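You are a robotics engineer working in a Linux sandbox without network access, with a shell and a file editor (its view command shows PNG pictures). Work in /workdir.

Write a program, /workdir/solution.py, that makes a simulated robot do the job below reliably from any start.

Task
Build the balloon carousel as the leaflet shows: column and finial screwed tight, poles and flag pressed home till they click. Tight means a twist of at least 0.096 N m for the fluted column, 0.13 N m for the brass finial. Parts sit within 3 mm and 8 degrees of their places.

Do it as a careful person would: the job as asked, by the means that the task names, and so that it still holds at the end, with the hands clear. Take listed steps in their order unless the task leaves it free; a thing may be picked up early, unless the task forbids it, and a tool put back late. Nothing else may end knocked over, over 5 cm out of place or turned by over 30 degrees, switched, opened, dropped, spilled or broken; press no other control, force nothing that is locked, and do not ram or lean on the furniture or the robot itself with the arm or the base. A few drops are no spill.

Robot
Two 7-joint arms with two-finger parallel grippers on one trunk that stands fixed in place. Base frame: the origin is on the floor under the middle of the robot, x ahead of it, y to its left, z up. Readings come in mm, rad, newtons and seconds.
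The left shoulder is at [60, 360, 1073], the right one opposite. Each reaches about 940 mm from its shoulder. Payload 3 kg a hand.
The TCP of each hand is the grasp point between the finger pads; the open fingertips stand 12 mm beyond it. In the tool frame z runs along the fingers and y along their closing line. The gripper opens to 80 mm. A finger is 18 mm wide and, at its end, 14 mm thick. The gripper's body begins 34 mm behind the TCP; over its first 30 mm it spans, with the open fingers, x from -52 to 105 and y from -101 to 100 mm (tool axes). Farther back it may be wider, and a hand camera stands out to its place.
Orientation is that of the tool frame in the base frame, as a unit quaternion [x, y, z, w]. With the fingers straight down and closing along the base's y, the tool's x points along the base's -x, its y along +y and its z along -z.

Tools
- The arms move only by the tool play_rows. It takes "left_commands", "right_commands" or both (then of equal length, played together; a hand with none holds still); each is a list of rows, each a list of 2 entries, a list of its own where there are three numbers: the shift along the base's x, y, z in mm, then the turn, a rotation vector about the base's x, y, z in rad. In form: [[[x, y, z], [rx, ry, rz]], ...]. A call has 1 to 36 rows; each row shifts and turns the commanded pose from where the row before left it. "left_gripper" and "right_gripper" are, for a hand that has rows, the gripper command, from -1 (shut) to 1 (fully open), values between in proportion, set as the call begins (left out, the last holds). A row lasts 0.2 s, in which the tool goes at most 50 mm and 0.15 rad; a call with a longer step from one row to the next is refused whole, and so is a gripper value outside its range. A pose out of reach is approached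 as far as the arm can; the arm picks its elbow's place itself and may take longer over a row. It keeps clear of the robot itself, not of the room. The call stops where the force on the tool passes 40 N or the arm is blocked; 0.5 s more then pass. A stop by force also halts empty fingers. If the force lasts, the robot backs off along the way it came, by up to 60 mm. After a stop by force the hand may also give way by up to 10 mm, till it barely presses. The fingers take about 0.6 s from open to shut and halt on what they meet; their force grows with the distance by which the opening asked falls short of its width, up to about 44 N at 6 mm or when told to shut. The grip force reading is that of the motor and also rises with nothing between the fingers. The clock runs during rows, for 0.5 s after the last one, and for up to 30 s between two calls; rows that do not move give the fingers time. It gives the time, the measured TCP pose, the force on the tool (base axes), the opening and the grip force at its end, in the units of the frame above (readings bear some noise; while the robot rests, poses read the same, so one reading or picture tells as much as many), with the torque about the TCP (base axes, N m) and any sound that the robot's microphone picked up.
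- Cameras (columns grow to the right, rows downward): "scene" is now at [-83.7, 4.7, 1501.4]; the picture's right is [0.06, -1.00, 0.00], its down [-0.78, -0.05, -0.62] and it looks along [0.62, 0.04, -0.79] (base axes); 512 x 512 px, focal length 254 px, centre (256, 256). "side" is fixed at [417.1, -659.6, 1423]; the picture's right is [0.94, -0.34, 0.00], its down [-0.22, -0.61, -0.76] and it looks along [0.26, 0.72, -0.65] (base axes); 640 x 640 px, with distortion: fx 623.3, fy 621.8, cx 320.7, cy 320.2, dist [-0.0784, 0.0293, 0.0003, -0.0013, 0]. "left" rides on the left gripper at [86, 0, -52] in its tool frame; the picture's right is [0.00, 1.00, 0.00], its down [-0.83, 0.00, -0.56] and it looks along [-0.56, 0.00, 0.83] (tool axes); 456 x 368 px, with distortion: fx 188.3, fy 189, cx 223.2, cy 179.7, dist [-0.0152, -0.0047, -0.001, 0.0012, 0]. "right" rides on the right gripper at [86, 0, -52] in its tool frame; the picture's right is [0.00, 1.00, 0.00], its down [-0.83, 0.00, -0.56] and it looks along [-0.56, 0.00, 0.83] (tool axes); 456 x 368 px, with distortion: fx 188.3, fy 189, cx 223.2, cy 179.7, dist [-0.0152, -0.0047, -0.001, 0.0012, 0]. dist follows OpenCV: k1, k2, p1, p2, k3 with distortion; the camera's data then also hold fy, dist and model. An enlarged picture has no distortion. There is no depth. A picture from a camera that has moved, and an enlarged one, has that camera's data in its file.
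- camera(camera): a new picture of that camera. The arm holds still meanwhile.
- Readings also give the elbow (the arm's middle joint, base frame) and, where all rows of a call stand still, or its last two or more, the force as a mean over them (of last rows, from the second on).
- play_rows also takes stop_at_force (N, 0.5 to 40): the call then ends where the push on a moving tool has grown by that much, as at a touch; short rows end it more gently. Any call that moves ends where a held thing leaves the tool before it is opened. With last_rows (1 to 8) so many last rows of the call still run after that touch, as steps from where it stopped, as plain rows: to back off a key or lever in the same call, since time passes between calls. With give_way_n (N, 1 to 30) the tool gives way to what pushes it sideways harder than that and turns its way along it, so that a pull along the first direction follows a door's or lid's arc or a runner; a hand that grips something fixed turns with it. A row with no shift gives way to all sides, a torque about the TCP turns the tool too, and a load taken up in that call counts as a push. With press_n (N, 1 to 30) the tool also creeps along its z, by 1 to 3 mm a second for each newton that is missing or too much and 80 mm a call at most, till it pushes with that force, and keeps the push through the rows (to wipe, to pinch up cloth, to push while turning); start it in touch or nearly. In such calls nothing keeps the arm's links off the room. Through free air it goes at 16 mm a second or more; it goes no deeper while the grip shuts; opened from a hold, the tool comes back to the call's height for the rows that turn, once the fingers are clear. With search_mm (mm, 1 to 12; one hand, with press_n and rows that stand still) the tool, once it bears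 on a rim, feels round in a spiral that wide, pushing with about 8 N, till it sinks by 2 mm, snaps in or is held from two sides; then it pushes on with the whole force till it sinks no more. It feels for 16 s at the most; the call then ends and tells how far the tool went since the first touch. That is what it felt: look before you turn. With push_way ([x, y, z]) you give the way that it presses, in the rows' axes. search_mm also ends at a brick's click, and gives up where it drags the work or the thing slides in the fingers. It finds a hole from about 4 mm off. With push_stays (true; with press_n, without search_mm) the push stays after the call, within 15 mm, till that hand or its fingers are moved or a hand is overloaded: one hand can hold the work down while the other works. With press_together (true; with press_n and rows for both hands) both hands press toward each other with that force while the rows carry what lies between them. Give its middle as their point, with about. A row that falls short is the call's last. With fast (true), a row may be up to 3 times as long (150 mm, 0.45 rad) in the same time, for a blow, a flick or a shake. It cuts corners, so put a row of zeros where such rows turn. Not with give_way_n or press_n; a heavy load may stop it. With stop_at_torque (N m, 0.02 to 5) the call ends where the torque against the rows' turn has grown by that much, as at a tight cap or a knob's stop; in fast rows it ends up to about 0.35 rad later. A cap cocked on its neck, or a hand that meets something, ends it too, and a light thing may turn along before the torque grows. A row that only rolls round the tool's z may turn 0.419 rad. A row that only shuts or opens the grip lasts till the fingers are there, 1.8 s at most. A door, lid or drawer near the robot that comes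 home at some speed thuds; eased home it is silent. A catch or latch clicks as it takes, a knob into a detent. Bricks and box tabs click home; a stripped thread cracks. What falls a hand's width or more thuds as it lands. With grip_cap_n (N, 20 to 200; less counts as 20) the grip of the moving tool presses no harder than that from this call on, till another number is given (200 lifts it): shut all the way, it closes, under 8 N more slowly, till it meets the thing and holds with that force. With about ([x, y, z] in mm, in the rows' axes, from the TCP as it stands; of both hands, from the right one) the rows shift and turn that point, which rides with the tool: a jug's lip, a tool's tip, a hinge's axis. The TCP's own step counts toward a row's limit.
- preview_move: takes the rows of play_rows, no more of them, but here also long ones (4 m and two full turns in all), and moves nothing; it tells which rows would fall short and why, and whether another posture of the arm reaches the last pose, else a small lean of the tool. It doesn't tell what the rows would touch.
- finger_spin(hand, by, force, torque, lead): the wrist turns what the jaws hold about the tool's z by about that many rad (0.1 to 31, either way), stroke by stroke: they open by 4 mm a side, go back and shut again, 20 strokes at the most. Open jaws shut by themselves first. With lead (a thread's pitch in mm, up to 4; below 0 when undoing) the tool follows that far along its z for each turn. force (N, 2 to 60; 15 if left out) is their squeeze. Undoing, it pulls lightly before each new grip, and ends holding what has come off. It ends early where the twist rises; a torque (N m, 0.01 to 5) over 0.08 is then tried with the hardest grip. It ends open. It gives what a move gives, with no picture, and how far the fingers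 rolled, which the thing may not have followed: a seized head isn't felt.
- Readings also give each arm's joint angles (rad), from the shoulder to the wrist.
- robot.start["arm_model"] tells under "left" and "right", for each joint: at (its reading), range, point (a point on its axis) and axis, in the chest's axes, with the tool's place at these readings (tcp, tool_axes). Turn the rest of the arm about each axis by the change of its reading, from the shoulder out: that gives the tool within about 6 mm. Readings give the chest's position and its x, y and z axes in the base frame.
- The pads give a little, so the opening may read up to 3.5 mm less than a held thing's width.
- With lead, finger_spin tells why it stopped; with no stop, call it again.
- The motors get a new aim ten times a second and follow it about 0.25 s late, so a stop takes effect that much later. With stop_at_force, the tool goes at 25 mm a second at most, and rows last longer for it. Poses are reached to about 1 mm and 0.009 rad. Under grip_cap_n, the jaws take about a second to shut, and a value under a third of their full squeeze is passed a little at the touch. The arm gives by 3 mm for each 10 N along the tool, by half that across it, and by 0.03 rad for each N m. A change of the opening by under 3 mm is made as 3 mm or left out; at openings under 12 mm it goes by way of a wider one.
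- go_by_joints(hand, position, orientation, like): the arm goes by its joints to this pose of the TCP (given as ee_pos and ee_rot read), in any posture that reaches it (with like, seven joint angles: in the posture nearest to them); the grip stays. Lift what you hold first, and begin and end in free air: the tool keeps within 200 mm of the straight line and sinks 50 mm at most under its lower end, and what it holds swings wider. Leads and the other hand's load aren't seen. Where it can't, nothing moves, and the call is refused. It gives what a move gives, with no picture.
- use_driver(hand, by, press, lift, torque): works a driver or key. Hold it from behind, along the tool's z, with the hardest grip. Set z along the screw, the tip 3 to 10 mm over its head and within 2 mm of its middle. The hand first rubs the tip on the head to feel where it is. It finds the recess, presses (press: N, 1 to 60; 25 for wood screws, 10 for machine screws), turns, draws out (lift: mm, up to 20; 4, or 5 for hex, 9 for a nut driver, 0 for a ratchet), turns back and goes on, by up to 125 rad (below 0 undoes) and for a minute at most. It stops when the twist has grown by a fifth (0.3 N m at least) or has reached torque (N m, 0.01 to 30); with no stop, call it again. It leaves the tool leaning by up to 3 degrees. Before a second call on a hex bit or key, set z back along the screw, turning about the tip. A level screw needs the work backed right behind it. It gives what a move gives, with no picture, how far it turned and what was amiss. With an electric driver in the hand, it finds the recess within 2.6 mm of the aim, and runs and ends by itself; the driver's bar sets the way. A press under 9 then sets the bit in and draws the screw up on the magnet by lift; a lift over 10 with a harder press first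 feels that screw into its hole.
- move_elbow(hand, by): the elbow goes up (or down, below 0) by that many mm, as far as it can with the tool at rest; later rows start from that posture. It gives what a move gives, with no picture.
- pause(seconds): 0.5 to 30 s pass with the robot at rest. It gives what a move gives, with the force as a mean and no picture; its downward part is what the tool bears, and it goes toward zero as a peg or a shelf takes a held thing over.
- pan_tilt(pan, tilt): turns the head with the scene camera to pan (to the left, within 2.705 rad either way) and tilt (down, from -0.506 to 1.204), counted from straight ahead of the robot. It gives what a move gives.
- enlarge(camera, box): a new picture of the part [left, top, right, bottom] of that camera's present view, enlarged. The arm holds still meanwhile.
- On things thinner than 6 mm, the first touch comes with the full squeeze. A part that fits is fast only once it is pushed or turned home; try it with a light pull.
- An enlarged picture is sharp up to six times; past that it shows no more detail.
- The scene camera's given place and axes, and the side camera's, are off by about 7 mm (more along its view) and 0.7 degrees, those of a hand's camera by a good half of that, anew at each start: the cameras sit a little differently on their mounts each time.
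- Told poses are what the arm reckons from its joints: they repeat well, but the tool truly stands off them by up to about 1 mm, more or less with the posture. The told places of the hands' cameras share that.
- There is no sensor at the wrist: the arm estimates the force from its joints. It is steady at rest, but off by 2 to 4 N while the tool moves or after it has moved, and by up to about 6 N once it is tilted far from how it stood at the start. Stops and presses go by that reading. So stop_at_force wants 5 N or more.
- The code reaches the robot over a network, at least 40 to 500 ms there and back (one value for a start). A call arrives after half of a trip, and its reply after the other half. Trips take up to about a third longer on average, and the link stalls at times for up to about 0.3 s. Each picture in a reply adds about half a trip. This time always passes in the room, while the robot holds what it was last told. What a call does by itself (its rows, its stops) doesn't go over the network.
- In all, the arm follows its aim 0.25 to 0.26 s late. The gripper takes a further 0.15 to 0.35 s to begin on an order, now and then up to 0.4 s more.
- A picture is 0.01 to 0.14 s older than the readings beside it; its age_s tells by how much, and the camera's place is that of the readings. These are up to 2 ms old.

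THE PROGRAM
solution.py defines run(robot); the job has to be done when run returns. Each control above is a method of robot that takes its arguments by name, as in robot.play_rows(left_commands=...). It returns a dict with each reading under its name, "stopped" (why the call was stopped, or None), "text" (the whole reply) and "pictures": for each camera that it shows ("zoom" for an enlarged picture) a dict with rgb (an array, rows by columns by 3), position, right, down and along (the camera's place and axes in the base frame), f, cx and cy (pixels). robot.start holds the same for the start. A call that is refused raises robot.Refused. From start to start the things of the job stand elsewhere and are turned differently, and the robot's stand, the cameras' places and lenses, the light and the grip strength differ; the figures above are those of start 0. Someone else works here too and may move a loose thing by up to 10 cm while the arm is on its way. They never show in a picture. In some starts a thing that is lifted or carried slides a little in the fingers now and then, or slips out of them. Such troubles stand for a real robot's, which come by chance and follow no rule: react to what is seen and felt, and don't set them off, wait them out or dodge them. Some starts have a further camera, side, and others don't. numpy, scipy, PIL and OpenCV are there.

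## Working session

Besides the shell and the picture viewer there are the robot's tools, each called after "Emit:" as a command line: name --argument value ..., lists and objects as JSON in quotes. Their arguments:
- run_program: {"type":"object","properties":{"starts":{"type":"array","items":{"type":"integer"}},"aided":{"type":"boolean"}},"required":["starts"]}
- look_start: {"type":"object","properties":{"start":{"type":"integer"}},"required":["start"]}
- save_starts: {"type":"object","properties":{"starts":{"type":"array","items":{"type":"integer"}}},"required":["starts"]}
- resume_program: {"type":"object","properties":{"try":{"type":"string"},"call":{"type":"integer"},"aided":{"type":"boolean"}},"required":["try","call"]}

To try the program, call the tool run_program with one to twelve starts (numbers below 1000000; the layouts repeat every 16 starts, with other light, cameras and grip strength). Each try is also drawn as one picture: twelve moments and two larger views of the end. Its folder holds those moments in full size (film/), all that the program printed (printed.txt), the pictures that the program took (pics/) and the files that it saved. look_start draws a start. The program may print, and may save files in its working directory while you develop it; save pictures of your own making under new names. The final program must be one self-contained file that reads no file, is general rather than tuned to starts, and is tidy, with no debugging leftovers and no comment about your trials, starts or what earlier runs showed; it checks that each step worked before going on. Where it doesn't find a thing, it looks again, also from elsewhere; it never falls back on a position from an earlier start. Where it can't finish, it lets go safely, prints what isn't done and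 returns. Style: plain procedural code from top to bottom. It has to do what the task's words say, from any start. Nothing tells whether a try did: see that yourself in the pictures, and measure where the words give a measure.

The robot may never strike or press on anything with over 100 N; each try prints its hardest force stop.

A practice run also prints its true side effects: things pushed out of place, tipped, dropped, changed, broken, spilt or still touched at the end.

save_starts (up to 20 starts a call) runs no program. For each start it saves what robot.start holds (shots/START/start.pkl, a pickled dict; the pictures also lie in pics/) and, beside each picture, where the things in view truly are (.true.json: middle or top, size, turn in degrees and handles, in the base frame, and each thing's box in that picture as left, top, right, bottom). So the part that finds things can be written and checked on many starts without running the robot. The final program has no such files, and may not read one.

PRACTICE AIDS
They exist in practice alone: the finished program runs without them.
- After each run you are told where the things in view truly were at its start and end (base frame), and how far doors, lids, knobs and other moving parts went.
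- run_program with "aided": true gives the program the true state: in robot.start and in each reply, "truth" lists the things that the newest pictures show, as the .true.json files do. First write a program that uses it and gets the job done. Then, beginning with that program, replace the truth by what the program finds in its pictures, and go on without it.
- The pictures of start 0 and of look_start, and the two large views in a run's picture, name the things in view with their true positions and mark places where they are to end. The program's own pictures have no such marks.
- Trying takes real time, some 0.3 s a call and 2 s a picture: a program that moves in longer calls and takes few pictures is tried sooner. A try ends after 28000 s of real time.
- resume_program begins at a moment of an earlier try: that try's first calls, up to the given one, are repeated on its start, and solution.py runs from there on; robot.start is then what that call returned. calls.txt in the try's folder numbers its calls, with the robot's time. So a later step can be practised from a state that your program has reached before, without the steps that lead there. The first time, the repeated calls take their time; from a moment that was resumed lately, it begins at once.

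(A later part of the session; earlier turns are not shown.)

```bash
cd /workdir; sed -n 900,1420p solution.py
```

```text
    return HANDS[1 - HANDS.index(hand)]


def sense_of(hand):
    """1 for the right arm, and -1 for the left, which is its mirror image."""
    return np.sign(arms[hand]["axis"][0, 2])


def toward_shoulder(hand, places):
    return unit((arms[hand]["point"][0] - places) * [1, 1, 0])


def read_arms(start):
    chest = (np.array(start["chest position"]), np.array(start["chest axes"]).T)
    for hand in HANDS:
        model = {key: np.array(value, float) for key, value in start["arm_model"][hand].items()}
        arms[hand] = dict(at=model["at"], range=model["range"], point=place_points(chest, model["point"]),
                          axis=unit(model["axis"] @ chest[1].T),
                          tool=compose(chest, (model["tcp"], turn(turn_vector(model["tool_axes"].T)))))


def arm_chain(hand, joints):
    """For many sets of joint angles: the tool's poses, and a point on each joint's axis and that axis."""
    arm = arms[hand]
    link, points, axes = (np.zeros((len(joints), 3)), np.tile(LEVEL, (len(joints), 1, 1))), [], []
    for point, axis, angle in zip(arm["point"], arm["axis"], (joints - arm["at"]).T):
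        points.append(link[0] + link[1] @ point)
        axes.append(link[1] @ axis)
        turned = link[1] @ turn(np.outer(angle, axis))
        link = (points[-1] - turned @ point, turned)
    return compose(link, arm["tool"]), np.stack(points, 1), np.stack(axes, 1)


def solve_joints(hand, poses, joints):
    """Joint angles that reach the poses, sought from the given ones with the elbow's swivel kept; and which do."""
    low, high = arms[hand]["range"].T + [[0.08], [-0.08]]
    low[3], low[6], high[6] = 0.6, low[6] + 0.14, high[6] - 0.14
    joints, active = joints.copy(), np.arange(len(joints))
    for _ in range(25):
        tool, points, axes = arm_chain(hand, joints[active])
        miss = np.concatenate([(poses[0][active] - tool[0]) / 300,
                               turn_vector(poses[1][active] @ tool[1].transpose(0, 2, 1))], 1)
        slopes = np.concatenate([np.cross(axes, tool[0][:, None] - points) / 300, axes], 2)
        slopes[:, 2] = 0
        damped = slopes.transpose(0, 2, 1) @ slopes + 1e-3 * np.eye(6)
        step = (slopes @ np.linalg.solve(damped, miss[..., None]))[..., 0]
        joints[active] += step / np.maximum(1, np.abs(step[:, :6]).max(1, keepdims=True) / 0.4)
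        joints[:, :6] = np.clip(joints[:, :6], low[:6], high[:6])
        active = active[np.abs(miss).max(1) > 1e-3]
        if not len(active):
            break
    middle = (low[6] + high[6]) / 2
    joints[:, 6] = wrap(joints[:, 6] - middle) + middle
    reached = (joints[:, 6] > low[6]) & (joints[:, 6] < high[6])
    reached[active] = False
    return joints, reached


def arm_balls(hand, joints):
    """An arm from its shoulder to its flange as balls, for many postures."""
    tool, points, axes = arm_chain(hand, joints)
    shoulder, upper, elbow, wrist = (points[:, joint] for joint in (0, 2, 3, 5))
    hinge, side, fingers = axes[:, 3], axes[:, 5] * sense_of(hand), tool[1][:, :, 2]
    back = axes[:, 4] * np.sign((axes[:, 4] * (elbow - wrist)).sum(1, keepdims=True))
    balls = [(shoulder + 0.7 * (upper - shoulder), 65), (elbow + 52 * hinge, 65), (elbow - 52 * hinge, 65),
             (wrist + 330 * back, 62), (wrist + 260 * back, 60), (wrist + 180 * back + 45 * side, 50),
             (wrist + 95 * back + 75 * side, 48), (wrist + 80 * side, 56), (wrist - 5 * side, 54),
             (tool[0] - 245 * fingers, 50), (tool[0] - 200 * fingers, 50), (tool[0] - 140 * fingers, 52)]
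    return np.stack([np.column_stack([centre, np.full(len(centre), radius)]) for centre, radius in balls], 1)


def obstacles(hand, near, reach, skip):
    """The parts, the leaflets, the boards' rims and the other arm as balls, as far as they are near some places."""
    balls = [known_balls(skip), state["sheet"], state["rims"]]
    if other(hand) not in skip:
        gripper = np.array([[0, -65, -65], [0, 0, -65], [0, 65, -65], [85, 0, -65], [0, 0, -15]])
        balls.append(np.column_stack([place_points(tool_pose(other(hand)), gripper), np.full(len(gripper), 68)]))
        balls.append(arm_balls(other(hand), joints_of(other(hand))[None])[0] + [0, 0, 0, 15])
    balls = np.concatenate(balls)
    return balls[cKDTree(near.reshape(-1, 3)).query(balls[:, :3])[0] < reach + balls[:, 3]]


def ball_gap(balls, others):
    """For each set of balls, the least gap to other balls and to the wall."""
    gap = state["wall"] - (balls[..., 1] + balls[..., 3]).max(1)
    for ball in balls.transpose(1, 0, 2) if len(others) else ():
        gap = np.minimum(gap, (cdist(ball[:, :3], others[:, :3]) - others[:, 3]).min(1) - ball[:, 3])
    return gap


def box_gap(tool, opening, balls):
    """For many poses of the tool, the least gap between the hand and some balls."""
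    local, gap = ((balls[:, :3] - tool[0][:, None]) @ tool[1]).astype(np.float32), np.full(len(tool[0]), np.inf)
    for low, high in hand_boxes(opening).astype(np.float32) if len(balls) else ():
        outside = local - np.clip(local, low, high)
        gap = np.minimum(gap, (np.sqrt(np.einsum("nmi,nmi->nm", outside, outside)) - balls[:, 3]).min(1))
    return gap


def hand_gap(hand, tool, opening, skip=()):
    """For many poses of the tool, the least gap between the hand and anything else."""
    corners = place_points(tool, np.concatenate([grid(*zip(low, high)) for low, high in hand_boxes(opening)]))
    over = corners[..., 2] - state["table"] - on_map(state["heights"], corners)
    gap = np.minimum(2 * over.min(1), state["wall"] - corners[..., 1].max(1))
    return np.minimum(gap, box_gap(tool, opening, obstacles(hand, tool[0], 185, skip)))


def arm_gap(hand, joints, skip=()):
    """For many postures, the least gap between the arm and anything else, less a margin."""
    balls = arm_balls(hand, joints)
    over = (balls[..., 2] - balls[..., 3]).min(1) - state["table"] - 30
    return np.minimum(ball_gap(balls, obstacles(hand, balls[..., :3], 110, skip)), over) - 6


def load_gap(hand, tool):
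    """For many poses of the tool, the least gap between the part that it holds and anything else."""
    balls = balls_at(kind_of(load["name"]), compose(tool, load["pose"]))
    over = balls[..., 2] - balls[..., 3] - state["table"] - on_map(state["heights"], balls[..., :3])
    return np.minimum(ball_gap(balls, obstacles(hand, balls[..., :3], 50, [])), over.min(1))


def rank_postures(hand, tool, opening, skip=(), least=2.0):
    """For many poses of the tool, the best posture of the arm and its cost, which is infinite where there is none."""
    gap = hand_gap(hand, tool, opening, skip)
    shoulder = arms[hand]["point"][0]
    free = np.flatnonzero((gap > least) & (np.linalg.norm(tool[0] - shoulder, axis=1) < 1000))
    best, costs = np.zeros((len(gap), 7)), np.full(len(gap), np.inf)
    for swivel in (0.0, -0.5, 0.5, -1.0) if len(free) else ():
        seeds = np.tile([0, 0.5, swivel, 1.7, 0, 1.0, 0], (len(free), 1))
        bearing = np.arctan2(*(tool[0][free] - shoulder)[:, 1::-1].T)
        seeds[:, 0] = bearing * sense_of(hand) - 0.7 * swivel
        joints, reached = solve_joints(hand, (tool[0][free], tool[1][free]), seeds)
        room = np.minimum(arm_gap(hand, joints, skip), 40)
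        slack = np.abs(joints[..., None] - arms[hand]["range"]).min((1, 2))
        cost = (0.3 * abs(swivel) + 5 / np.maximum(room, 0.1) + 5 / np.minimum(gap[free], 25)
                + 3 * np.maximum(0.5 - slack, 0) + 3 * np.maximum(0.9 - joints[:, 3], 0)
                + 5 * np.maximum(0.4 - joints[:, 5], 0) + 0.3 * np.maximum(np.abs(joints[:, 4]) - 1, 0)
                + np.abs(joints - joints_of(hand)) @ [0, 0, 0.2, 0, 0, 0, 0.04])
        better = reached & (room > 0) & (cost < costs[free])
        best[free[better]], costs[free[better]] = joints[better], cost[better]
    return best, costs


def rank_descents(hand, tool, hover, opening, skip):
    """For many poses of the tool, the posture from which to come straight down on each, and its cost."""
    joints, costs = rank_postures(hand, tool, opening, skip)
    good = np.flatnonzero(np.isfinite(costs))
    if len(good):
        low, hover = (tool[0][good], tool[1][good]), np.broadcast_to(hover, costs.shape)[good, None]
        above, clear = solve_joints(hand, raised(low, hover), joints[good])
        clear &= (arm_gap(hand, above, skip) > 0) & (np.abs(above - joints[good]).max(1) < 0.8)
        for share in np.arange(1, 7) / 6:
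            clear &= hand_gap(hand, raised(low, share * hover), opening, skip) > 2
        joints[good], costs[good[~clear]] = above, np.inf
    return joints, costs


def whim(costs):
    """Chance costs that grow with each setback, so that a choice that failed is not made again and again."""
    return state["doubt"] * state["dice"].random(len(costs))


def cheapest(costs, count):
    return [choice for choice in np.argsort(costs)[:count] if np.isfinite(costs[choice])]


def between(start, end):
    """Postures on the straight way between two, at short steps."""
    return np.linspace(start, end, 2 + int(np.abs((end - start) * [1, 1, 1, 1, 0.5, 0.5, 0.3]).max() / 0.012))


def route(hand, goal):
    """Postures that lead up, across and down again to a goal without touching anything; None if there are none."""
    def gaps(joints):
        tool = arm_chain(hand, joints)[0]
        gap = hand_gap(hand, tool, opening_of(hand))
        return np.minimum(gap, load_gap(hand, tool)) if holds(hand) else gap

    def clear(path, margin):
        return all(arm_gap(hand, part).min() > min(margin / 2 + 2, arm_room) and gaps(part).min() > margin
                   for part in (path[::5], path))

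    arm_room = arm_gap(hand, np.array([joints_of(hand), goal])).min() - 1
    lifts = np.array([0, 20, 45, 75, 110, 150, 200, 260])
    ladders = []
    for end in (joints_of(hand), goal):
        ends = np.tile(end, (len(lifts), 1))
        place, axes = arm_chain(hand, ends)[0]
        inward = toward_shoulder(hand, place) * np.maximum(lifts - 110, 0)[:, None] * 0.5
        rungs = solve_joints(hand, (place + np.outer(lifts, UP) + inward, axes), ends)[0]
        rungs[:, 6] = end[6] + wrap(rungs[:, 6] - end[6])
        gap = gaps(rungs)
        usable = np.logical_and.accumulate((gap > min(gap[0] - 3, 5)) & (arm_gap(hand, rungs) > min(arm_room, 3)))
        ladders.append(list(zip(lifts[usable], rungs[usable])))
    ways = sorted(((up + down + 500 * bend, start, end, bend) for up, start in ladders[0] for down, end in ladders[1]
                   for bend in (0, 0.3, 0.6, 1.0)), key=lambda way: way[0])
    for margin in (18, 8, 3):
        for _, start, end, bend in ways:
            way = [start, (start + end) / 2 + bend * ELBOW_IN, end] if bend else [start, end]
            path = np.concatenate([between(*leg) for leg in zip(way, way[1:])])[::2]
            place = arm_chain(hand, path)[0][0]
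            high = np.linalg.norm((place[0] - place[-1])[:2]) < 70 or place[:, 2].min() > state["table"] + 185
            if (high or holds(hand) or margin < 8) and clear(path, margin):
                return [joints_of(hand), *way, goal]
    return None


# ---------------------------------------------------------------- moving

STILL = [[0.0, 0.0, 0.0], [0.0, 0.0, 0.0]]


def listen(reply):
    """Note whether the last thing heard was a part clicking home or coming loose again."""
    for sound in re.findall("snap|click|pop", " ".join(re.findall("heard:.*", reply.get("text", "")))):
        state["clicked"] = sound != "pop"
    return reply


def note(reply):
    state["reading"] = listen(reply)
    return reply


def tool_pose(hand):
    reading = state["reading"]
    return np.array(reading[f"{hand}_ee_pos"]), Rotation.from_quat(reading[f"{hand}_ee_rot"]).as_matrix()


def joints_of(hand):
    return np.array(state["reading"][f"{hand}_joint angles"])


def opening_of(hand):
    return state["reading"][f"{hand}_opening"]


def holds(hand):
    return load.get("hand") == hand


def play(robot, hand, rows, **options):
    return note(robot.play_rows(**{f"{hand}_commands": np.asarray(rows, float).tolist()}, **options))


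def grip(robot, hand, opening, **options):
    """Drive the jaws to an opening, and tell the one that they come to."""
    play(robot, hand, [STILL], **{f"{hand}_gripper": float(np.clip(opening / 40 - 1, -1, 1))}, **options)
    return opening_of(hand)


def shift(robot, hand, way, swing=(0, 0, 0), step=20, **options):
    """Shift and turn the tool along a straight line."""
    count = int(np.clip(np.ceil(max(np.linalg.norm(way) / step, np.linalg.norm(swing) / 0.12)), 1, 36))
    return play(robot, hand, [[np.divide(way, count), np.divide(swing, count)]] * count, **options)


def move(robot, hand, pose, **options):
    place, axes = tool_pose(hand)
    return shift(robot, hand, pose[0] - place, turn_vector(pose[1] @ axes.T), **options)


def go_by_joints(robot, hand, joints):
    place, axes = arm_chain(hand, joints[None])[0]
    return note(robot.go_by_joints(hand=hand, position=place[0].tolist(),
                                   orientation=Rotation.from_matrix(axes[0]).as_quat().tolist(),
                                   like=np.clip(joints, *arms[hand]["range"].T).tolist()))


def rows_through(places, axes):
    """The rows that lead from each of many poses to the next."""
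    return np.stack([np.diff(places, axis=0), turn_vector(axes[1:] @ axes[:-1].transpose(0, 2, 1))], 1)


def sweep(robot, hand, start, end):
    """Follow the straight way between two postures gently, by rows."""
    place, axes = arm_chain(hand, between(start, end))[0]
    steps = (np.linalg.norm(rows_through(place, axes), axis=2) / [30, 0.1]).max(1)
    gone = np.r_[0, np.cumsum(steps)]
    picks = np.minimum(np.searchsorted(gone, np.linspace(0, gone[-1], 2 + int(gone[-1]))[1:]), len(gone) - 1)
    now = tool_pose(hand)
    place, axes = np.concatenate([[now[0]], place[picks]]), np.concatenate([[now[1]], axes[picks]])
    return play(robot, hand, rows_through(place, axes))


def travel(robot, hand, goal):
    """Take an arm to a posture, up and down by rows and across by its joints; tells whether there was a way."""
    way = route(hand, goal) or []
    for leg, (start, end) in enumerate(zip(way, way[1:])):
        size = (np.abs(end - start) * [1, 1, 1, 1, 0.6, 0.6, 0.3]).max()
        gentle = leg in (0, len(way) - 2) or size < 0.06
        stops = np.linspace(start, end, 2 + int(size))
        for first, last in zip(stops, stops[1:]) if size > 0.002 else ():
            try:
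                reply = sweep(robot, hand, first, last) if gentle else go_by_joints(robot, hand, last)
            except robot.Refused:
                return False
            if reply["stopped"]:
                raise Setback(reply["stopped"])
    return bool(way)


def reach_one(robot, hand, tool, extra=0.0):
    """Bring a hand to the handiest of many poses; tells whether it can reach one."""
    joints, costs = rank_postures(hand, tool, opening_of(hand), least=8)
    return any(travel(robot, hand, joints[choice]) for choice in cheapest(costs + extra, 8))


def park(robot, hand):
    """Take an arm back from the table, out of the other one's way."""
    places = grid([340, 400, 460, 520, 580], [160, 210, 260, 320, 380], [1160])
    extra = (places[:, 0] - 1.5 * places[:, 1]) / 150
    places[:, 1] *= np.sign(arms[hand]["point"][0, 1])
    extra += 9 * (places[:, 1] > state["wall"] - 215)
    if tool_pose(hand)[0][2] < 1150:
        reach_one(robot, hand, (places, np.tile(FINGERS_DOWN, (len(places), 1, 1))), extra)


def take_turn(robot, hand):
    """Give a hand the room to itself, and reckon heights as its arm does."""
    park(robot, other(hand))
    state["table"] = state["levels"].get(hand, state["table"])


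# ---------------------------------------------------------------- looking

# the hand, its place, and how far to the left (in pixels) its pictures are aimed
VIEWPOINTS = (("right", (580, -300, 1080), 0), ("right", (620, -110, 1080), -20),
              ("left", (600, 170, 1080), 55), ("left", (620, 20, 1080), 25))
ZOOM_HEIGHT = 373 / 456


def enlarge(robot, hand, centre, half):
    """An enlarged view from a hand's camera, of a box given by its middle and half its width."""
    frame = np.array(state["lens"][hand]["rgb"].shape[1::-1])
    half = np.minimum(np.array([half, half * ZOOM_HEIGHT]), frame / 2)
    centre = np.clip(centre, half, frame - half)
    reply = listen(robot.enlarge(camera=hand, box=[int(edge) for edge in (*(centre - half), *(centre + half))]))
    return make_view(hand, reply["pictures"]["zoom"], opening_of(hand))


def snap(robot, hand, points, margin):
    """An enlarged view that shows some points with a margin round them."""
    lens = state["lens"][hand]
    wide = dict(hand=hand, told=compose(tool_pose(hand), (CAMERA_AT, CAMERA_AXES)), f=lens["f"],
                centre=np.array([lens["cx"], lens["cy"]]))
    pixels, depth = project(wide, points)
    margin = margin * lens["f"] / depth[:, None]
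    low, high = (pixels - margin).min(0), (pixels + margin).max(0)
    return enlarge(robot, hand, (low + high) / 2, max(34, *((high - low) / [2.2, 2.2 * ZOOM_HEIGHT])))


def snap_part(robot, hand, name, pose, margin):
    balls = balls_at(kind_of(name), pose)
    return snap(robot, hand, balls[:, :3], balls[:, 3:] + margin)


def aim_camera(robot, hand, point, distance, bearing, lean, name=None):
    """Point a hand's camera at a place or a part, from about the given tool heading and lean of the view."""
    off = grid(np.arange(-5, 6) * 0.25, [-0.4, -0.2, 0, 0.2, 0.4], [0, 35, 80])
    axes = about(2, bearing + off[:, 0]) @ about(1, CAMERA_LEAN - lean - off[:, 1]) @ FINGERS_DOWN
    eyes = point - (axes @ CAMERA_AXES[:, 2]) * (distance + off[:, 2:])
    costs = np.abs(off) @ [2, 2, 0.015] + 4 * hidden(eyes, point, {name})
    return reach_one(robot, hand, (eyes - axes @ CAMERA_AT, axes), costs)


def survey(robot, attempt):
    """Pictures of the whole table from four places, which differ from one attempt to the next."""
    views = []
    for hand, place, aside in VIEWPOINTS:
        if not holds(hand):
            take_turn(robot, hand)
            grip(robot, hand, 80)
            steps = (np.arange(3) + attempt) % 3
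            places = place + np.outer(steps, [20, -35 * np.sign(place[1]), 0])
            if reach_one(robot, hand, (places, np.tile(FINGERS_DOWN, (3, 1, 1))), np.arange(3)):
                middle = state["lens"][hand]["cx"] + aside
                views += [enlarge(robot, hand, (middle + off, row), 70) for row in (110, 205) for off in (-66, 66)]
    return views


def scan(robot, place, bearing):
    """Pictures of the table round a place, from close by."""
    hand = "left" if place[1] > 0 else "right"
    take_turn(robot, hand)
    if not aim_camera(robot, hand, place, 320, bearing, 0.4):
        return []
    middle = np.array([state["lens"][hand]["cx"], state["lens"][hand]["cy"]])
    return [enlarge(robot, hand, middle + tile, 62) for tile in grid([-58, 58], [-52, 40])]


def circle_base(robot):
    """Pictures of the base from several sides, by both hands."""
    views = []
    for hand, side in (("left", 1), ("right", -1)):
        take_turn(robot, hand)
        for bearing, lean in ((0.9, 0.6), (-0.3, 0.85), (-1.4, 0.5), (-2.6, 0.45), (-3.3, 0.1)):
            if aim_camera(robot, hand, things["base"][0] + 40 * UP, 240, side * bearing, lean, "base"):
                views.append(snap_part(robot, hand, "base", things["base"], 16))
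    return views


def find_base(views):
    """Find the base anew; of headings that look alike it is given the one nearest to the last."""
    last = things.get("base")
    pose, sure = settle_pose(views, "base", last) if last else (None, 0.0)
    if sure < 0.45:
        for name in seats:
            del things[name]
        heights = np.arange(640, 860, 15) if not state["table"] else [state["table"] + BASE_TOP]
        pose, sure = search(views, "base", grid(np.arange(500, 950, 8), np.arange(-400, 450, 8), heights))
    if last:
        set_base(last)
    if sure < 0.25:
        raise Setback("the base is not to be seen")
    set_base(fit_carousel(views_of(views, pose[0]), pose[0], np.pi)[0] if last else pose)


def settle_in(robot, attempt):
    """Learn the room and the hands' cameras, and find the base. Returns pictures of the whole table."""
    views = survey(robot, attempt)
    state["white"] = {hand: balance_white([view for view in views if view["hand"] == hand]) for hand in HANDS}
    things.clear()
    state["table"] = 0.0
    find_base(views)
    state["table"] = things["base"][0][2]
    map_room(views)
    state["heights"] = np.full(state["heights"].shape, 160.0)
    around = circle_base(robot)
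    bases = {hand: calibrate(around + views, hand) for hand in HANDS}
    state["levels"] = {hand: base[0][2] for hand, base in bases.items()}
    set_base(((bases["left"][0] + bases["right"][0]) / 2, bases["left"][1]))
    state["table"] = things["base"][0][2]
    map_room(views)
    return views


def shows_in_place(views, name):
    """Whether the pictures bear out that a part is where it is thought to be."""
    mark_sight(views, name)
    pose, sure = fit(views_of(views, things[name][0]), kind_of(name), things[name], [name], [1, 1, 1, 0.01, 0.01, 0.1])
    return sure * min(1.0, float(colour_score(views, name, pose))) > 0.3


def order_poles():
    """The poles are alike, so those that still stand go on first and leave room round one that has fallen."""
    poles = sorted((things.pop(name) for name in POLES if name in things and name not in seats),
                   key=lambda pose: tilt(pose[1]) > 0.2)
    things.update(zip([name for name in POLES if name not in seats], poles))


def take_stock(robot, attempt):
    """Find the base and the loose parts afresh; those that don't show well are sought from closer by."""
    if state["levels"]:
        views = survey(robot, attempt)
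        find_base(views)
    else:
        views = settle_in(robot, attempt)
    if load:
        return
    doubted = state.pop("doubted", None)
    if doubted and not shows_in_place(views, doubted):
        del seats[doubted]
    loose = [name for name in SEARCH_ORDER if name not in seats]
    for name in loose:
        things.pop(name, None)
    places = grid([620, 820], np.linspace(-380, state["wall"] - 120, 4))
    if "lost_at" in state:
        lost_at = state.pop("lost_at")[:2]
        places = [lost_at, lost_at, *places[np.argsort(np.linalg.norm(places - lost_at, axis=1))]]
    places, hinted = list(places), set()
    for count in range(12):
        map_table(views)
        for name in [name for name in loose if name not in things]:
            pose, sure = search(views, name, spots_for(name))
            if sure > max(0.46 - 0.015 * count, 0.35):
                things[name] = pose
            elif sure > 0.28 and name not in hinted:
                hinted.add(name)
                places.insert(0, pose[0][:2])
        if all(name in things for name in loose) or not places:
            break
        views += scan(robot, np.r_[places.pop(0), state["table"]], (attempt + count) % 3 * 1.3 - 1.3)
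    map_table(views)
    order_poles()


def begin(robot):
    """Forget all, and take the room to be tight until it has been seen."""
    for record in (state, things, seats, load):
        record.clear()
    note(robot.start)
    read_arms(robot.start)
    blank = np.zeros((len(MAP_X), len(MAP_Y)))
    balls = arm_balls("left", joints_of("left")[None])[0]
    state.update(offset={hand: np.zeros(6) for hand in HANDS}, lens=robot.start["pictures"], table=0.0, levels={},
                 boards=blank, around_boards=blank, heights=blank, back=np.full(len(MAP_Y), MAP_X[-1]),
                 sheet=np.zeros((0, 4)), rims=np.zeros((0, 4)), wall=(balls[:, 1] + balls[:, 3]).max() + 10,
                 dice=np.random.default_rng(0), doubt=0.0, clicked=False, step=None, laid={})


# ---------------------------------------------------------------- planning how to take a part

# the height at which the jaws take a part, its width there, and the height that the fingertips have to stay over
GRIPS = dict(base=(48, 8, 43.5), column=(115, 5.4, 104), pole=(110, 5.8, 31), balloon=(35, 30.4, 2),
             canopy=(32, 23.8, 27.5), finial=(8, 24.8, 2), flag=(12, 13.9, 2))
FALLEN_GRIPS = dict(column=((85, 55, 25), 23.6), pole=((108, 80, 45), 5.8))
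SKIM = 1.6  # how close to the table the fingertips come
PUSH_START = 4.5  # how far from a part the fingers come down to push it
ROLL = 13.0  # how far a part rolls under a fingertip
SQUEEZE = dict(balloon=25)
PITCHES = np.arange(-4, 5) * 0.2
YAWS = np.arange(24) * np.pi / 12


def floor_of(name):
    """The height of a part's lowest point, or of what it rests on if that seems higher."""
    return lowest(kind_of(name), things[name]) - min(drop_of(name, things[name]), 0)


def tip_depth(pitch):
```

```bash
cd /workdir; for d in runs/04[46]_start* runs/050_start*; do f=$d/trace.txt; [ -f $f ] || continue; echo -n "$(basename $d): "; grep -A4 'pick_up canopy.*True' $f | grep -o 'True [a-z]* w [0-9.]* slant 0 <\[[^]]*\]\|look_at_load   -> None <\[[^]]*\] h[-0-9]* t[0-9.]*' | sed 's/look_at_load   -> None//; s/True//; s/slant 0//' | tr '\n' ' '; echo; done; grep -n '>>>>>>' runs/050_start111/trace.txt runs/050_start113/trace.txt | cut -c1-220
```

```text
044_start86:  left w 22.4  <[ 0.  -0.  39.6]  left w 23.2  <[ 0.  -0.  39.5]  <[-0.2 -0.2 39.8] h-138 t179.9 
046_start100:  left w 22.7  <[ 0.   0.  40.3]  <[-0.4 -0.2 40.6] h33 t179.6 
046_start102:  left w 22.3  <[ 0.  0. 39.]  <[-0.1 -0.  39.6] h-61 t179.5 
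046_start89: 
046_start90:  right w 23.2  <[ 0.  -0.  40.3]  <[-0.3 -0.4 39.9] h-93 t179.9 
046_start92:  left w 23.4  <[ 0. -0. 40.]  left w 22.8  <[ 0.  -0.  39.1]  <[ 0.   0.3 39.6] h104 t179.9 
046_start93:  left w 21.9  <[ 0.  -0.  39.2]  <[-1.2  0.4 39.4] h-68 t179.8 
046_start94:  left w 23.0  <[ 0.   0.  39.2]  <[-0.6  0.1 39.7] h-33 t179.8 
046_start95:  left w 22.1  <[ 0.  -0.  39.6]  <[-1.  -0.1 42.9] h-23 t179.7 
046_start96:  left w 22.4  <[ 0.  -0.  40.1]  <[-0.6  0.  40.3] h-109 t180.0 
046_start97:  left w 22.4  <[ 0.  -0.  40.2]  <[-0.4 -0.3 40.7] h112 t179.5 
046_start98:  left w 23.0  <[ 0.   0.  39.9]  <[ 0.1  0.1 40.2] h146 t179.9 
046_start99:  left w 23.1  <[ 0.   0.  38.5]  <[ 0.5  0.1 39.3] h15 t179.9 
050_start101:  left w 23.0  <[ 0.  -0.  39.5]  <[-0.9  0.4 39.9] h2 t179.9 
050_start103:  left w 23.2  <[ 0.   0.  39.6]  <[-2.7 -0.  39.1] h136 t179.7 
050_start104:  right w 21.8  <[ 0.  -0.  39.3]  <[ 0.4 -0.3 39.2] h159 t179.7 
050_start105:  left w 23.4  <[ 0.  -0.  40.2]  <[-0.9 -0.2 41.5] h40 t179.7 
050_start106:  right w 21.9  <[ 0.   0.  40.6]  <[-0.6  0.  40.2] h-66 t179.9 
050_start107:  right w 23.5  <[ 0.   0.  40.6]  <[-0.9  0.3 39.5] h1 t179.8 
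050_start108:  left w 22.7  <[ 0.   0.  39.3]  left w 22.0  <[ 0.  -0.  38.8]  left w 23.4  <[ 0.  -0.  39.6]  left w 23.4  <[ 0.  -0.  39.6]  <[-0.9  0.  40.1] h7 t179.8 
050_start109:  left w 23.2  <[ 0.  -0.  40.5]  <[ 1.   0.2 40.3] h-10 t179.7 
050_start110:  left w 22.4  <[ 0.   0.  39.9]  <[ 0.5  0.2 40.4] h67 t179.5 
050_start111:  left w 23.0  <[ 0.  0. 40.]  left w 22.4  <[ 0.  -0.  39.7]  <[-0.7  0.3 40.3] h112 t179.5 
050_start112:  left w 23.6  <[ 0.  0. 39.]  <[-0.  -0.1 39.3] h-3 t179.4 
050_start113:  left w 22.4  <[ 0.   0.  39.4]  <[-1.   0.1 39.8] h-62 t179.7 
runs/050_start111/trace.txt:287:>>>>>> Looking again: stopped in row 4 (left hand): the held thing left the tool; the commanded pose is now the measured one.
runs/050_start111/trace.txt:333:>>>>>> Looking again: the finial is not where it was.
runs/050_start111/trace.txt:450:>>>>>> The carousel is built.
runs/050_start111/trace.txt:451:>>>>>> real 1746 cpu 140
runs/050_start113/trace.txt:151:>>>>>> Looking again: stopped (right hand): the held thing left the tool; the commanded pose is now the measured one.
runs/050_start113/trace.txt:222:>>>>>> Looking again: the pole 4 is not where it was.
runs/050_start113/trace.txt:534:>>>>>> The carousel is built.
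runs/050_start113/trace.txt:535:>>>>>> real 1843 cpu 193
```

```bash
cd /workdir; sed -n 1420,1840p solution.py
```

```text
def tip_depth(pitch):
    """How far under the TCP the fingertips are."""
    return 12 * np.cos(pitch) + 9 * np.abs(np.sin(pitch))


def grasps(name, skews, pose=None):
    """Poses of the tool from which a part can be taken with level jaws, and what goes with them."""
    kind, (place, axes) = kind_of(name), pose or things[name]
    *heights, width, clearance = GRIPS[kind]
    if tilt(axes) < 0.2:
        yaws = heading(axes) + np.array([0, np.pi]) if kind == "flag" else YAWS
    else:
        (heights, width), clearance = FALLEN_GRIPS.get(kind, (heights, width)), SKIM
        yaws = np.arctan2(axes[1, 2], axes[0, 2]) + grid([0, np.pi], skews).sum(1)
    yaw, pitch, height = grid(yaws, [0] if kind == "flag" and tilt(axes) < 0.2 else PITCHES, heights).T
    points = place + np.outer(height, axes[:, 2])
    points[:, 2] = np.maximum(points[:, 2], floor_of(name) + clearance + tip_depth(pitch))
    top = balls_at(kind, (place, axes)) @ [0, 0, 1, 1]
    return dict(tool=(points, about(2, yaw) @ about(1, pitch) @ FINGERS_DOWN), height=height, width=width,
                opening=width + 13, hover=max(38, top.max() - points[:, 2].min() + 33))


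def among_pegs(tool, opening):
    """For many poses of the tool, whether a fingertip is down where the pegs of a board may stand."""
    tips = place_points(tool, grid([-9, 9], np.array([-1, 1]) * (opening / 2 + 12), [12]))
    return ((on_map(state["boards"], tips) > 0) & (tips[..., 2] < state["table"] + PEG_TOP)).any(-1)


def slant_of(held):
    """The angle between a held part's axis and the fingers; zero if it hangs straight from them."""
    return np.arctan2(held[1][..., 0, 2], -held[1][..., 2, 2])


def sight_costs(tool, width, points):
    """For many poses of the tool, the cost of a poor view of the carousel and of a point on it."""
    top = top_piece()[0]
    eyes = compose(tool, (CAMERA_AT, CAMERA_AXES))[0]
    rim = (things[top][0] + key_of(top) + ring(62, 0, 16) - tool[0][:, None]) @ tool[1]
    seen = (rim - CAMERA_AT) @ CAMERA_AXES
    shown = (np.abs(seen[..., :2]) < seen[..., 2:] * [1.1, 0.9]).all(-1)
    if top == "base":  # unlike the canopy, it has few lines to go by besides its rim
        shown &= ~behind_fingers((np.zeros(3), LEVEL), width, CAMERA_AT, rim)
    shown, steep = shown.mean(-1), unit(eyes - points)[:, 2] > 0.96
    return np.where(shown < 0.3, np.inf, 2 * (1 - shown) + 1.5 * hidden(eyes, points, {top}) + steep)


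def rank_goals(hand, held, opening, goals, skip):
    """For a part held in some way, the posture from which to lower it to each of its goals, and its cost."""
    tool = compose(goals["poses"], invert(held))
    joints, costs = rank_descents(hand, tool, goals["hover"], opening, skip)
    if "entries" in goals:
        costs += sight_costs(raised(tool, goals["hover"][:, None]), opening - 13, goals["entries"])
    return joints, costs + goals["costs"]


def plan_grasp(name, goals, skews):
    """The hand, the grasp and the posture that best suit both taking a part and bringing it to one of its goals."""
    ways = grasps(name, skews)
    held = compose(invert(ways["tool"]), things[name])
    slants = slant_of(held).round(1)
    best, upright = dict(cost=np.inf), "entries" in goals or name == "base"
    for hand in HANDS:
        joints, costs = rank_descents(hand, ways["tool"], ways["hover"], ways["opening"], [other(hand)])
        costs += whim(costs) + 6 * np.abs(held[1][:, 1, 2]) + 1.5 * among_pegs(ways["tool"], ways["opening"])
        if upright:
            costs += np.where(np.abs(slants) < 1.65, 2 * np.abs(slants) + (slants != 0), np.inf)
        tried = []
        for choice in cheapest(costs, 99):
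            hold = (slants[choice], ways["height"][choice]) if upright else choice
            if costs[choice] < best["cost"] and hold not in tried and len(tried) < 16:
                tried.append(hold)
                one = (held[0][choice], held[1][choice])
                cost = costs[choice] + rank_goals(hand, one, ways["opening"], goals, [other(hand), name])[1].min()
                if cost < best["cost"]:
                    best = dict(cost=cost, hand=hand, choice=choice, joints=joints[choice], opening=ways["opening"])
    return best if np.isfinite(best["cost"]) else None


# ---------------------------------------------------------------- taking a part

def steer(robot, hand, tool, point=np.zeros(3)):
    """Move the tool to a pose, and true up the place of a point that rides with it."""
    aim = tool[0] + tool[1] @ point
    reply = move(robot, hand, tool, step=10)
    for _ in range(3):
        miss = aim - place_points(tool_pose(hand), point[None])[0]
        if reply["stopped"] or np.linalg.norm(miss * [1, 1, 0.4]) < 0.35:
            break
        reply = shift(robot, hand, miss)
    if reply["stopped"]:
        raise Setback(reply["stopped"])


def lower(robot, hand, depth, force=7):
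    """Go straight down, ever slower, till the tool is pushed back; tells how much of the depth is left."""
    goal, before, left = tool_pose(hand)[0][2] - depth, np.inf, depth
    for limit in range(force, force + 4):  # the arm's own friction can pass for a touch
        steps = np.linspace(3.5, 1.2, int(np.clip(left / 2.35 + 1, 1, 36)))
        play(robot, hand, [[-step * UP, np.zeros(3)] for step in steps * left / steps.sum()], stop_at_force=limit)
        left = tool_pose(hand)[0][2] - goal
        if left < 1.2 or before - left < 1 or state["reading"][f"{hand}_force"][2] > 0.6 * limit:
            break
        before = left
    return left


def lift(robot, hand, height):
    reply = shift(robot, hand, height * UP, step=10)
    if reply["stopped"]:
        raise Setback(reply["stopped"])


def descend(robot, hand, name, tool, hover, beyond=0):
    """Bring the fingers straight down by a part; by going some way beyond, they feel for the table."""
    steer(robot, hand, raised(tool, hover))
    if lower(robot, hand, tool_pose(hand)[0][2] - tool[0][2] + beyond) > 3 + beyond:
        raise Setback(f"the fingers met something over the {name}")
    touch = tool_pose(hand)
    if state["reading"]["stopped"]:
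        lift(robot, hand, 1.5)
    elif beyond:  # the arm may be strained against the table
        lift(robot, hand, 2 * beyond)
        steer(robot, hand, (np.r_[tool[0][:2], touch[0][2] + 1.5], tool[1]))


def locate(views, name):
    """See whether a loose part is where it is thought to be; tells how far it is from there."""
    kind, before = kind_of(name), things[name]
    mark_sight(views, name)
    pose, sure = settle_pose(views, name, before)
    if sure * min(1.0, float(colour_score(views, name, pose))) ** 0.5 < 0.36:
        pose, sure = search(views, name, before[0] + before[1] @ key_of(kind) + grid(*[np.arange(-30, 31, 3)] * 3))
    if sure < 0.36:
        state["lost_at"] = before[0]
        raise Setback(f"the {name} is not where it was")
    things[name] = pose
    set_base(things["base"])
    ends = on_axis(0, length_of(kind), 2)
    return np.linalg.norm(place_points(pose, ends) - place_points(before, ends), axis=1).max()


def look_closely(robot, name):
    """Measure a loose part from two sides."""
    middle = things[name][0] + things[name][1][:, 2] * length_of(kind_of(name)) / 2
    hand, views = "left" if middle[1] > 0 else "right", []
    take_turn(robot, hand)
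    for bearing, lean in ((-0.8, 0.55), (0.6, 0.35)):
        if aim_camera(robot, hand, middle, 200, bearing * np.sign(middle[1]), lean, name):
            views.append(snap_part(robot, hand, name, things[name], 25))
    if views:
        locate(views, name)


def pick_up(robot, name, goals, skews=(0,)):
    """Take a part, in a way that suits its goals, without lifting it yet; tells whether there is such a way."""
    for _ in range(4):
        plan = plan_grasp(name, goals, skews)
        if not plan:
            return False
        hand, standing = plan["hand"], tilt(things[name][1]) < 0.2
        take_turn(robot, hand)
        grip(robot, hand, plan["opening"])
        if not travel(robot, hand, plan["joints"]):
            state["doubt"] += 1
        elif (locate([snap_part(robot, hand, name, things[name], 14)], name) < 6
              and standing == (tilt(things[name][1]) < 0.2)):
            break
    else:
        return False
    ways = grasps(name, skews)
    tool, height = tuple(part[plan["choice"]] for part in ways["tool"]), ways["height"][plan["choice"]]
    descend(robot, hand, name, tool, ways["hover"], 0 if standing else 5)
    width = grip(robot, hand, 0, grip_cap_n=SQUEEZE.get(kind_of(name), 200))
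    if state["reading"]["stopped"] or not max(1.2, ways["width"] - 6) < width < ways["width"] + 5:
        state["lost_at"] = things[name][0]
        raise Setback(f"the fingers missed the {name}")
    place, axes = compose(invert(tool_pose(hand)), things[name])
    grasped = place + axes[:, 2] * height
    if abs(slant_of((place, axes))) < 0.1:  # the pads' grooves set it straight
        axes = about(2, heading(axes)) @ np.diag([1.0, -1.0, -1.0])
        grasped[0] = 0
    load.update(name=name, hand=hand, pose=(grasped * [1, 0, 1] - axes[:, 2] * height, axes), width=width,
                height=height, opening=ways["opening"], hover=ways["hover"], origin=things[name], failures=0)
    if name != "base":
        del things[name]
    return True


def load_pose():
    return compose(tool_pose(load["hand"]), load["pose"])


def still_held():
    """Whether a part is still between the jaws; if it has gone, its last place is noted."""
    if load and opening_of(load["hand"]) < max(0.9, load["width"] - 4.5):
        state["lost_at"] = load_pose()[0]
        load.clear()
    return bool(load)


def check_load():
    name = load["name"]
    if not still_held():
        raise Setback(f"the {name} slipped out of the fingers")


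def hangs_straight():
    return abs(slant_of(load["pose"])) < 0.03


def fit_load(view, swung):
    """The pose at which a view best shows the held part, which may have slid or swung; and how sure that is."""
    name, kind, frame = load["name"], kind_of(load["name"]), view["tool"][1]
    reach, swings = (25, np.arange(-4, 5) * 0.08) if swung else (10, [0])
    skews, give = (swings, 0.1) if kind == "balloon" else ([0], 0.03)  # only a round thing sits askew between the pads
    if hangs_straight() and not swung:
        ways, spread = frame.T[1:] * [[0.15], [1]], [0.4, 0.5, 3, 0.02, 0.03, 0.05]
    else:
        ways, spread = (frame @ CAMERA_AXES).T[:2] * [[0.3], [0.6]], [2, 0.5, 2, give, 0.1, give]
    turns = turn(grid(swings, skews) @ [LEVEL[1], np.cross(LEVEL[1], load["pose"][1][:, 2])])
    poses = [compose(view["tool"], compose((np.zeros(3), axes), load["pose"])) for axes in turns]
    moved = sorted((slide([view], kind, pose, [name], ways, reach) for pose in poses), key=surety)[-3:]
    kept = (poses[len(poses) // 2], [*spread[:4], 0.025, spread[5]])  # a swing toward the camera hardly shows
    found = [fit([view], kind, pose, [name], leeway, frame, load["height"], (3, 2.5, 2, 1.5, 1, 0.6, 0.4))
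             for pose, leeway in (kept, *((pose, spread) for pose, _ in moved))]
    return max((found[0][0], found[0][1] + 0.02), *found[1:], key=surety)


def look_at_load(robot):
    """Measure how the part sits in the fingers."""
    for margin, enough in ((10, 0.48), (25, 0.33)):
        check_load()
        view = snap_part(robot, load["hand"], load["name"], load_pose(), margin)
        pose, sure = fit_load(view, False)
        if sure < 0.66 or not hangs_straight():
            pose, sure = max((pose, sure + 0.08), fit_load(view, True), key=surety)
        if sure > enough:
            load["pose"] = compose(invert(view["tool"]), pose)
            return
        grip(robot, load["hand"], 0)
    check_load()
    raise Setback(f"the {load['name']} does not sit well in the fingers")


def carry(robot, goals):
    """Bring the held part over the handiest of its goals; tells which that is, or None if none can be reached."""
    joints, costs = rank_goals(load["hand"], load["pose"], load["opening"], goals, [])
    costs += whim(costs)
    choice = next((choice for choice in cheapest(costs, 8) if travel(robot, load["hand"], joints[choice])), None)
    check_load()
    return choice


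def release(robot):
    """Open the jaws and draw the hand up and away."""
    hand, opening, hover = load["hand"], load["opening"], load["hover"]
    load.clear()
    grip(robot, hand, opening)
    lift(robot, hand, hover)


def free_spots(around, reach, room, skip):
    """Places on the bare table round a point, and what it costs that they have less room than wished."""
    spots = np.r_[around[:2], state["table"]] + grid(*[np.arange(-reach, reach + 1, 10)] * 2, [0])
    taken = (state["heights"] > 0) | (MAP_X[:, None] < state["front"]) | (MAP_X[:, None] > state["back"] - 40)
    edge = on_map(ndimage.distance_transform_edt(~taken & (MAP_Y < state["wall"] - 60)) * CELL, spots)
    balls = known_balls(skip)
    gap = (cdist(spots[:, :2], balls[:, :2]) - balls[:, 3]).min(1)
    return spots, np.minimum(edge, gap), np.maximum(room - gap, 0) / 15


def far_apart(spots, costs, count, distance):
    """The cheapest few spots that lie some way from each other."""
    picks = []
    for choice in cheapest(costs, 600):
        if len(picks) < count and all(np.linalg.norm(spots[choice] - spots[pick]) > distance for pick in picks):
            picks.append(choice)
    return picks


def spare_goals(name, pose):
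    """Free places near the robot where a part can be laid as it lies, with its top toward the robot."""
    kind, wish = kind_of(name), np.array([630, 0.6 * pose[0][1], state["table"]])
    spots, gap, costs = free_spots(wish, 200, 130, [name])
    need = 20 + max(length_of(kind) / 2, radius_of(kind))
    costs += np.linalg.norm(spots - wish, axis=1) / 80 + np.maximum(need - gap, 0)
    for place in state["laid"].get(name, ()):  # it would not be moved again if it had lain well there
        costs += 4 * (np.linalg.norm((spots - place)[:, :2], axis=1) < 70)
    spot, swing = grid(far_apart(spots, costs, 4, 50), YAWS[::2]).T
    spot, axes = spot.astype(int), about(2, swing) @ pose[1]
    places = spots[spot] - axes[:, :, 2] * [1, 1, 0] * length_of(kind) / 2
    places[:, 2] += pose[0][2] - lowest(kind, pose) + 5
    return dict(poses=(places, axes), hover=30, costs=costs[spot] + 4 * axes[:, 0, 2])


def lay_down(robot, *choices):
    """Put the held part down at the first set of goals that can be reached, or else where it is."""
    name = load["name"]
    for goals in choices:
        if carry(robot, goals) is not None:
            break
    lower(robot, load["hand"], lowest(kind_of(name), load_pose()) - state["table"] + 1, 6)
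    things[name] = load_pose()
    state["lost_at"] = things[name][0] + things[name][1][:, 2] * length_of(kind_of(name)) / 2
    state["laid"].setdefault(name, []).append(state["lost_at"])
    release(robot)


def put_back(robot):
    """Put the held part where it came from, or else on a free place."""
    place, axes = raised(load["origin"], 4)
    origin = dict(poses=(place[None], axes[None]), hover=25, costs=0)
    lay_down(robot, origin, spare_goals(load["name"], load["origin"]))


def pushed(name, point, way, end):
    """Where a part comes to lie when a point of it is pushed some way; pushed by an end, it swings round the other."""
    foot, axes = things[name]
    lever = point - foot - (end < 0) * length_of(kind_of(name)) * axes[:, 2]
    swing = about(2, abs(end) * np.arctan2(np.cross(lever, way)[2], lever @ (lever + way)))
    return point + way + swing @ (foot - point), swing @ axes


def jaws_fit(name, pose):
    """Whether there is room for a hand to take a part that lies at a pose."""
    ways = grasps(name, (0,), pose)
    return hand_gap("left", ways["tool"], ways["opening"], ["right", name]).max() > 3


def push_ways(name, end):
    """The point at which to push a whole part (end 0), its foot (-1) or its top (1); free ways for it, and costs."""
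    kind = kind_of(name)
    balls, follow = balls_at(kind, things[name]), 1 + end * (2 * BALLS[kind][:, 2] / length_of(kind) - 1)
    weights = balls[:, 3] ** 3 * follow ** 8
    point, follow = np.average(balls[:, :3], 0, weights), follow / np.average(follow, 0, weights)
    spots, gap, _ = free_spots(point, 70, 0, [name])
    ways = (spots - point) * [1, 1, 0]
    moves, lengths = np.pad(ways, [(0, 0), (0, 1)])[:, None] * follow[:, None], np.linalg.norm(ways, axis=1)
    others = obstacles("left", point, 220, [name, "right"])
    room = [ball_gap(balls + share * moves, others) for share in np.arange(9) / 8]
    usable = (np.min(room, 0) > min(room[0][0] - 1.5, 3)) & (lengths > 25) & (lengths < 76)
    usable &= (spots[:, 0] > min(state["front"] + 30, point[0])) & (on_map(state["heights"], spots) == 0)
    if end:
        usable &= np.abs(ways @ things[name][1][:, 2]) < 0.6 * lengths
    costs = np.maximum(45 - gap, 0) / 5 + np.maximum(110 - gap, 0) / 20 + np.maximum(50 - room[-1], 0) / 5
    costs += np.linalg.norm(spots[:, :2] - [630, 0.6 * point[1]], axis=1) / 80
    hemmed = [not jaws_fit(name, pushed(name, point, way, end)) for way in ways[usable]]
    return point, ways[usable], costs[usable] + 6 * np.array(hemmed) + abs(end)


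def plan_pushes(name, point, ways, costs):
    """Poses of shut fingers from which to push a part one of some ways; those ways, the fingers' strokes, costs."""
    balls, dice, count = balls_at(kind_of(name), things[name]), state["dice"], 6000
    picks = dice.integers(len(ways), size=count)
    skew, aside, pitch = dice.uniform([-0.5, -9, -1], [0.5, 9, 1], (count, 3)).T
    ways, ahead = ways[picks], unit(ways[picks])
    yaw = np.arctan2(ahead[:, 1], ahead[:, 0]) + skew + dice.integers(4, size=count) * np.pi / 2
    axes = about(2, yaw) @ about(1, pitch) @ FINGERS_DOWN
    places = point - (length_of(kind_of(name)) + 40) * ahead + aside[:, None] * np.cross(UP, ahead) - 12 * axes[..., 2]
    places[:, 2] = floor_of(name) + SKIM + tip_depth(pitch)
    for _ in range(8):
        places += (box_gap((places, axes), 0, balls)[:, None] - PUSH_START) * ahead
    glance = box_gap((places + PUSH_START * ahead, axes), 0, balls)  # what is left of the gap where it is met aslant
    costs = costs[picks] + np.where(glance < 1.7, glance, np.inf) + 2 * np.abs(skew) + np.abs(aside) / 4 + np.abs(pitch)
    for share in np.arange(9) / 8:
        good = np.flatnonzero(np.isfinite(costs))
        if len(good):
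            tool = (places[good] + share * (ways + PUSH_START * ahead)[good], axes[good])
            costs[good[hand_gap("left", tool, 0, ["right", name]) < 3]] = np.inf
    picks = cheapest(costs, 1200)
    return (places[picks], axes[picks]), ways[picks], (ways + PUSH_START * ahead)[picks], costs[picks]


def plan_rolls(name, point, ways, costs):
    """Poses of shut fingers just over a part, from which to roll it a little along one of some ways; as for pushes."""
    balls = balls_at(kind_of(name), things[name])
    tops = balls[:, 2] + balls[:, 3]
    crest = balls[np.argmax(tops - 0.2 * np.linalg.norm(balls[:, :3] - point, axis=1)), :3]
    picks, skew, pitch = grid(cheapest(costs, 12), YAWS, np.arange(-3, 4) * 0.15).T
    ahead = unit(ways[picks.astype(int)])
    axes = about(2, np.arctan2(ahead[:, 1], ahead[:, 0]) + skew) @ about(1, pitch) @ FINGERS_DOWN
    places = crest - ROLL / 2 * ahead - 12 * axes[..., 2]
    places[:, 2] = tops.max() + 2.5 + tip_depth(pitch)
    return (places, axes), ROLL * ahead, 2 * ROLL * ahead, costs[picks.astype(int)] + 4 + 5 * np.abs(pitch)


def rank_pushes(name, end, hover):
    """The best few ways for either hand to push a part or one of its ends, or to roll it."""
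    (point, *choices), plans = push_ways(name, end), []
    lying = tilt(things[name][1]) > 1
    for rolls in (False, True)[:1 + (lying and not end)] if len(choices[0]) else ():
        (places, axes), ways, strokes, costs = (plan_rolls if rolls else plan_pushes)(name, point, *choices)
        for hand in HANDS if len(ways) else ():
            joints, start = rank_descents(hand, (places, axes), hover, 0, [other(hand)])
            total = costs + start + rank_descents(hand, (places + strokes, axes), hover, 0, [other(hand), name])[1]
            plans += [dict(cost=total[i], hand=hand, joints=joints[i], tool=(places[i], axes[i]), stroke=strokes[i],
                           rolls=rolls, after=pushed(name, point, ways[i], end)) for i in cheapest(total, 3)]
    return plans


def push_out(robot, name):
    """Push or roll a part that the jaws don't get round out into the open; tells whether there is a way to."""
    long, hover = length_of(kind_of(name)) > 100 and tilt(things[name][1]) > 1, grasps(name, (0,))["hover"]
    plans = [plan for end in ((0, -1, 1) if long else (0,)) for plan in rank_pushes(name, end, hover)]
    for plan in sorted(plans, key=lambda plan: plan["cost"]):
        hand, manner = plan["hand"], dict(step=2, press_n=6) if plan["rolls"] else dict(step=5, stop_at_force=14)
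        take_turn(robot, hand)
        grip(robot, hand, 0)
        if travel(robot, hand, plan["joints"]):
            descend(robot, hand, name, plan["tool"], hover, 0 if plan["rolls"] else 5)
            if not shift(robot, hand, plan["stroke"], **manner)["stopped"]:
                things[name] = plan["after"]
            shift(robot, hand, 5 * (UP if plan["rolls"] else -unit(plan["stroke"])))
            lift(robot, hand, hover)
            return True
    return False


# ---------------------------------------------------------------- putting the parts on

# a part's seat over the base's foot; and over that seat, the height at which it meets its place and one that it
```

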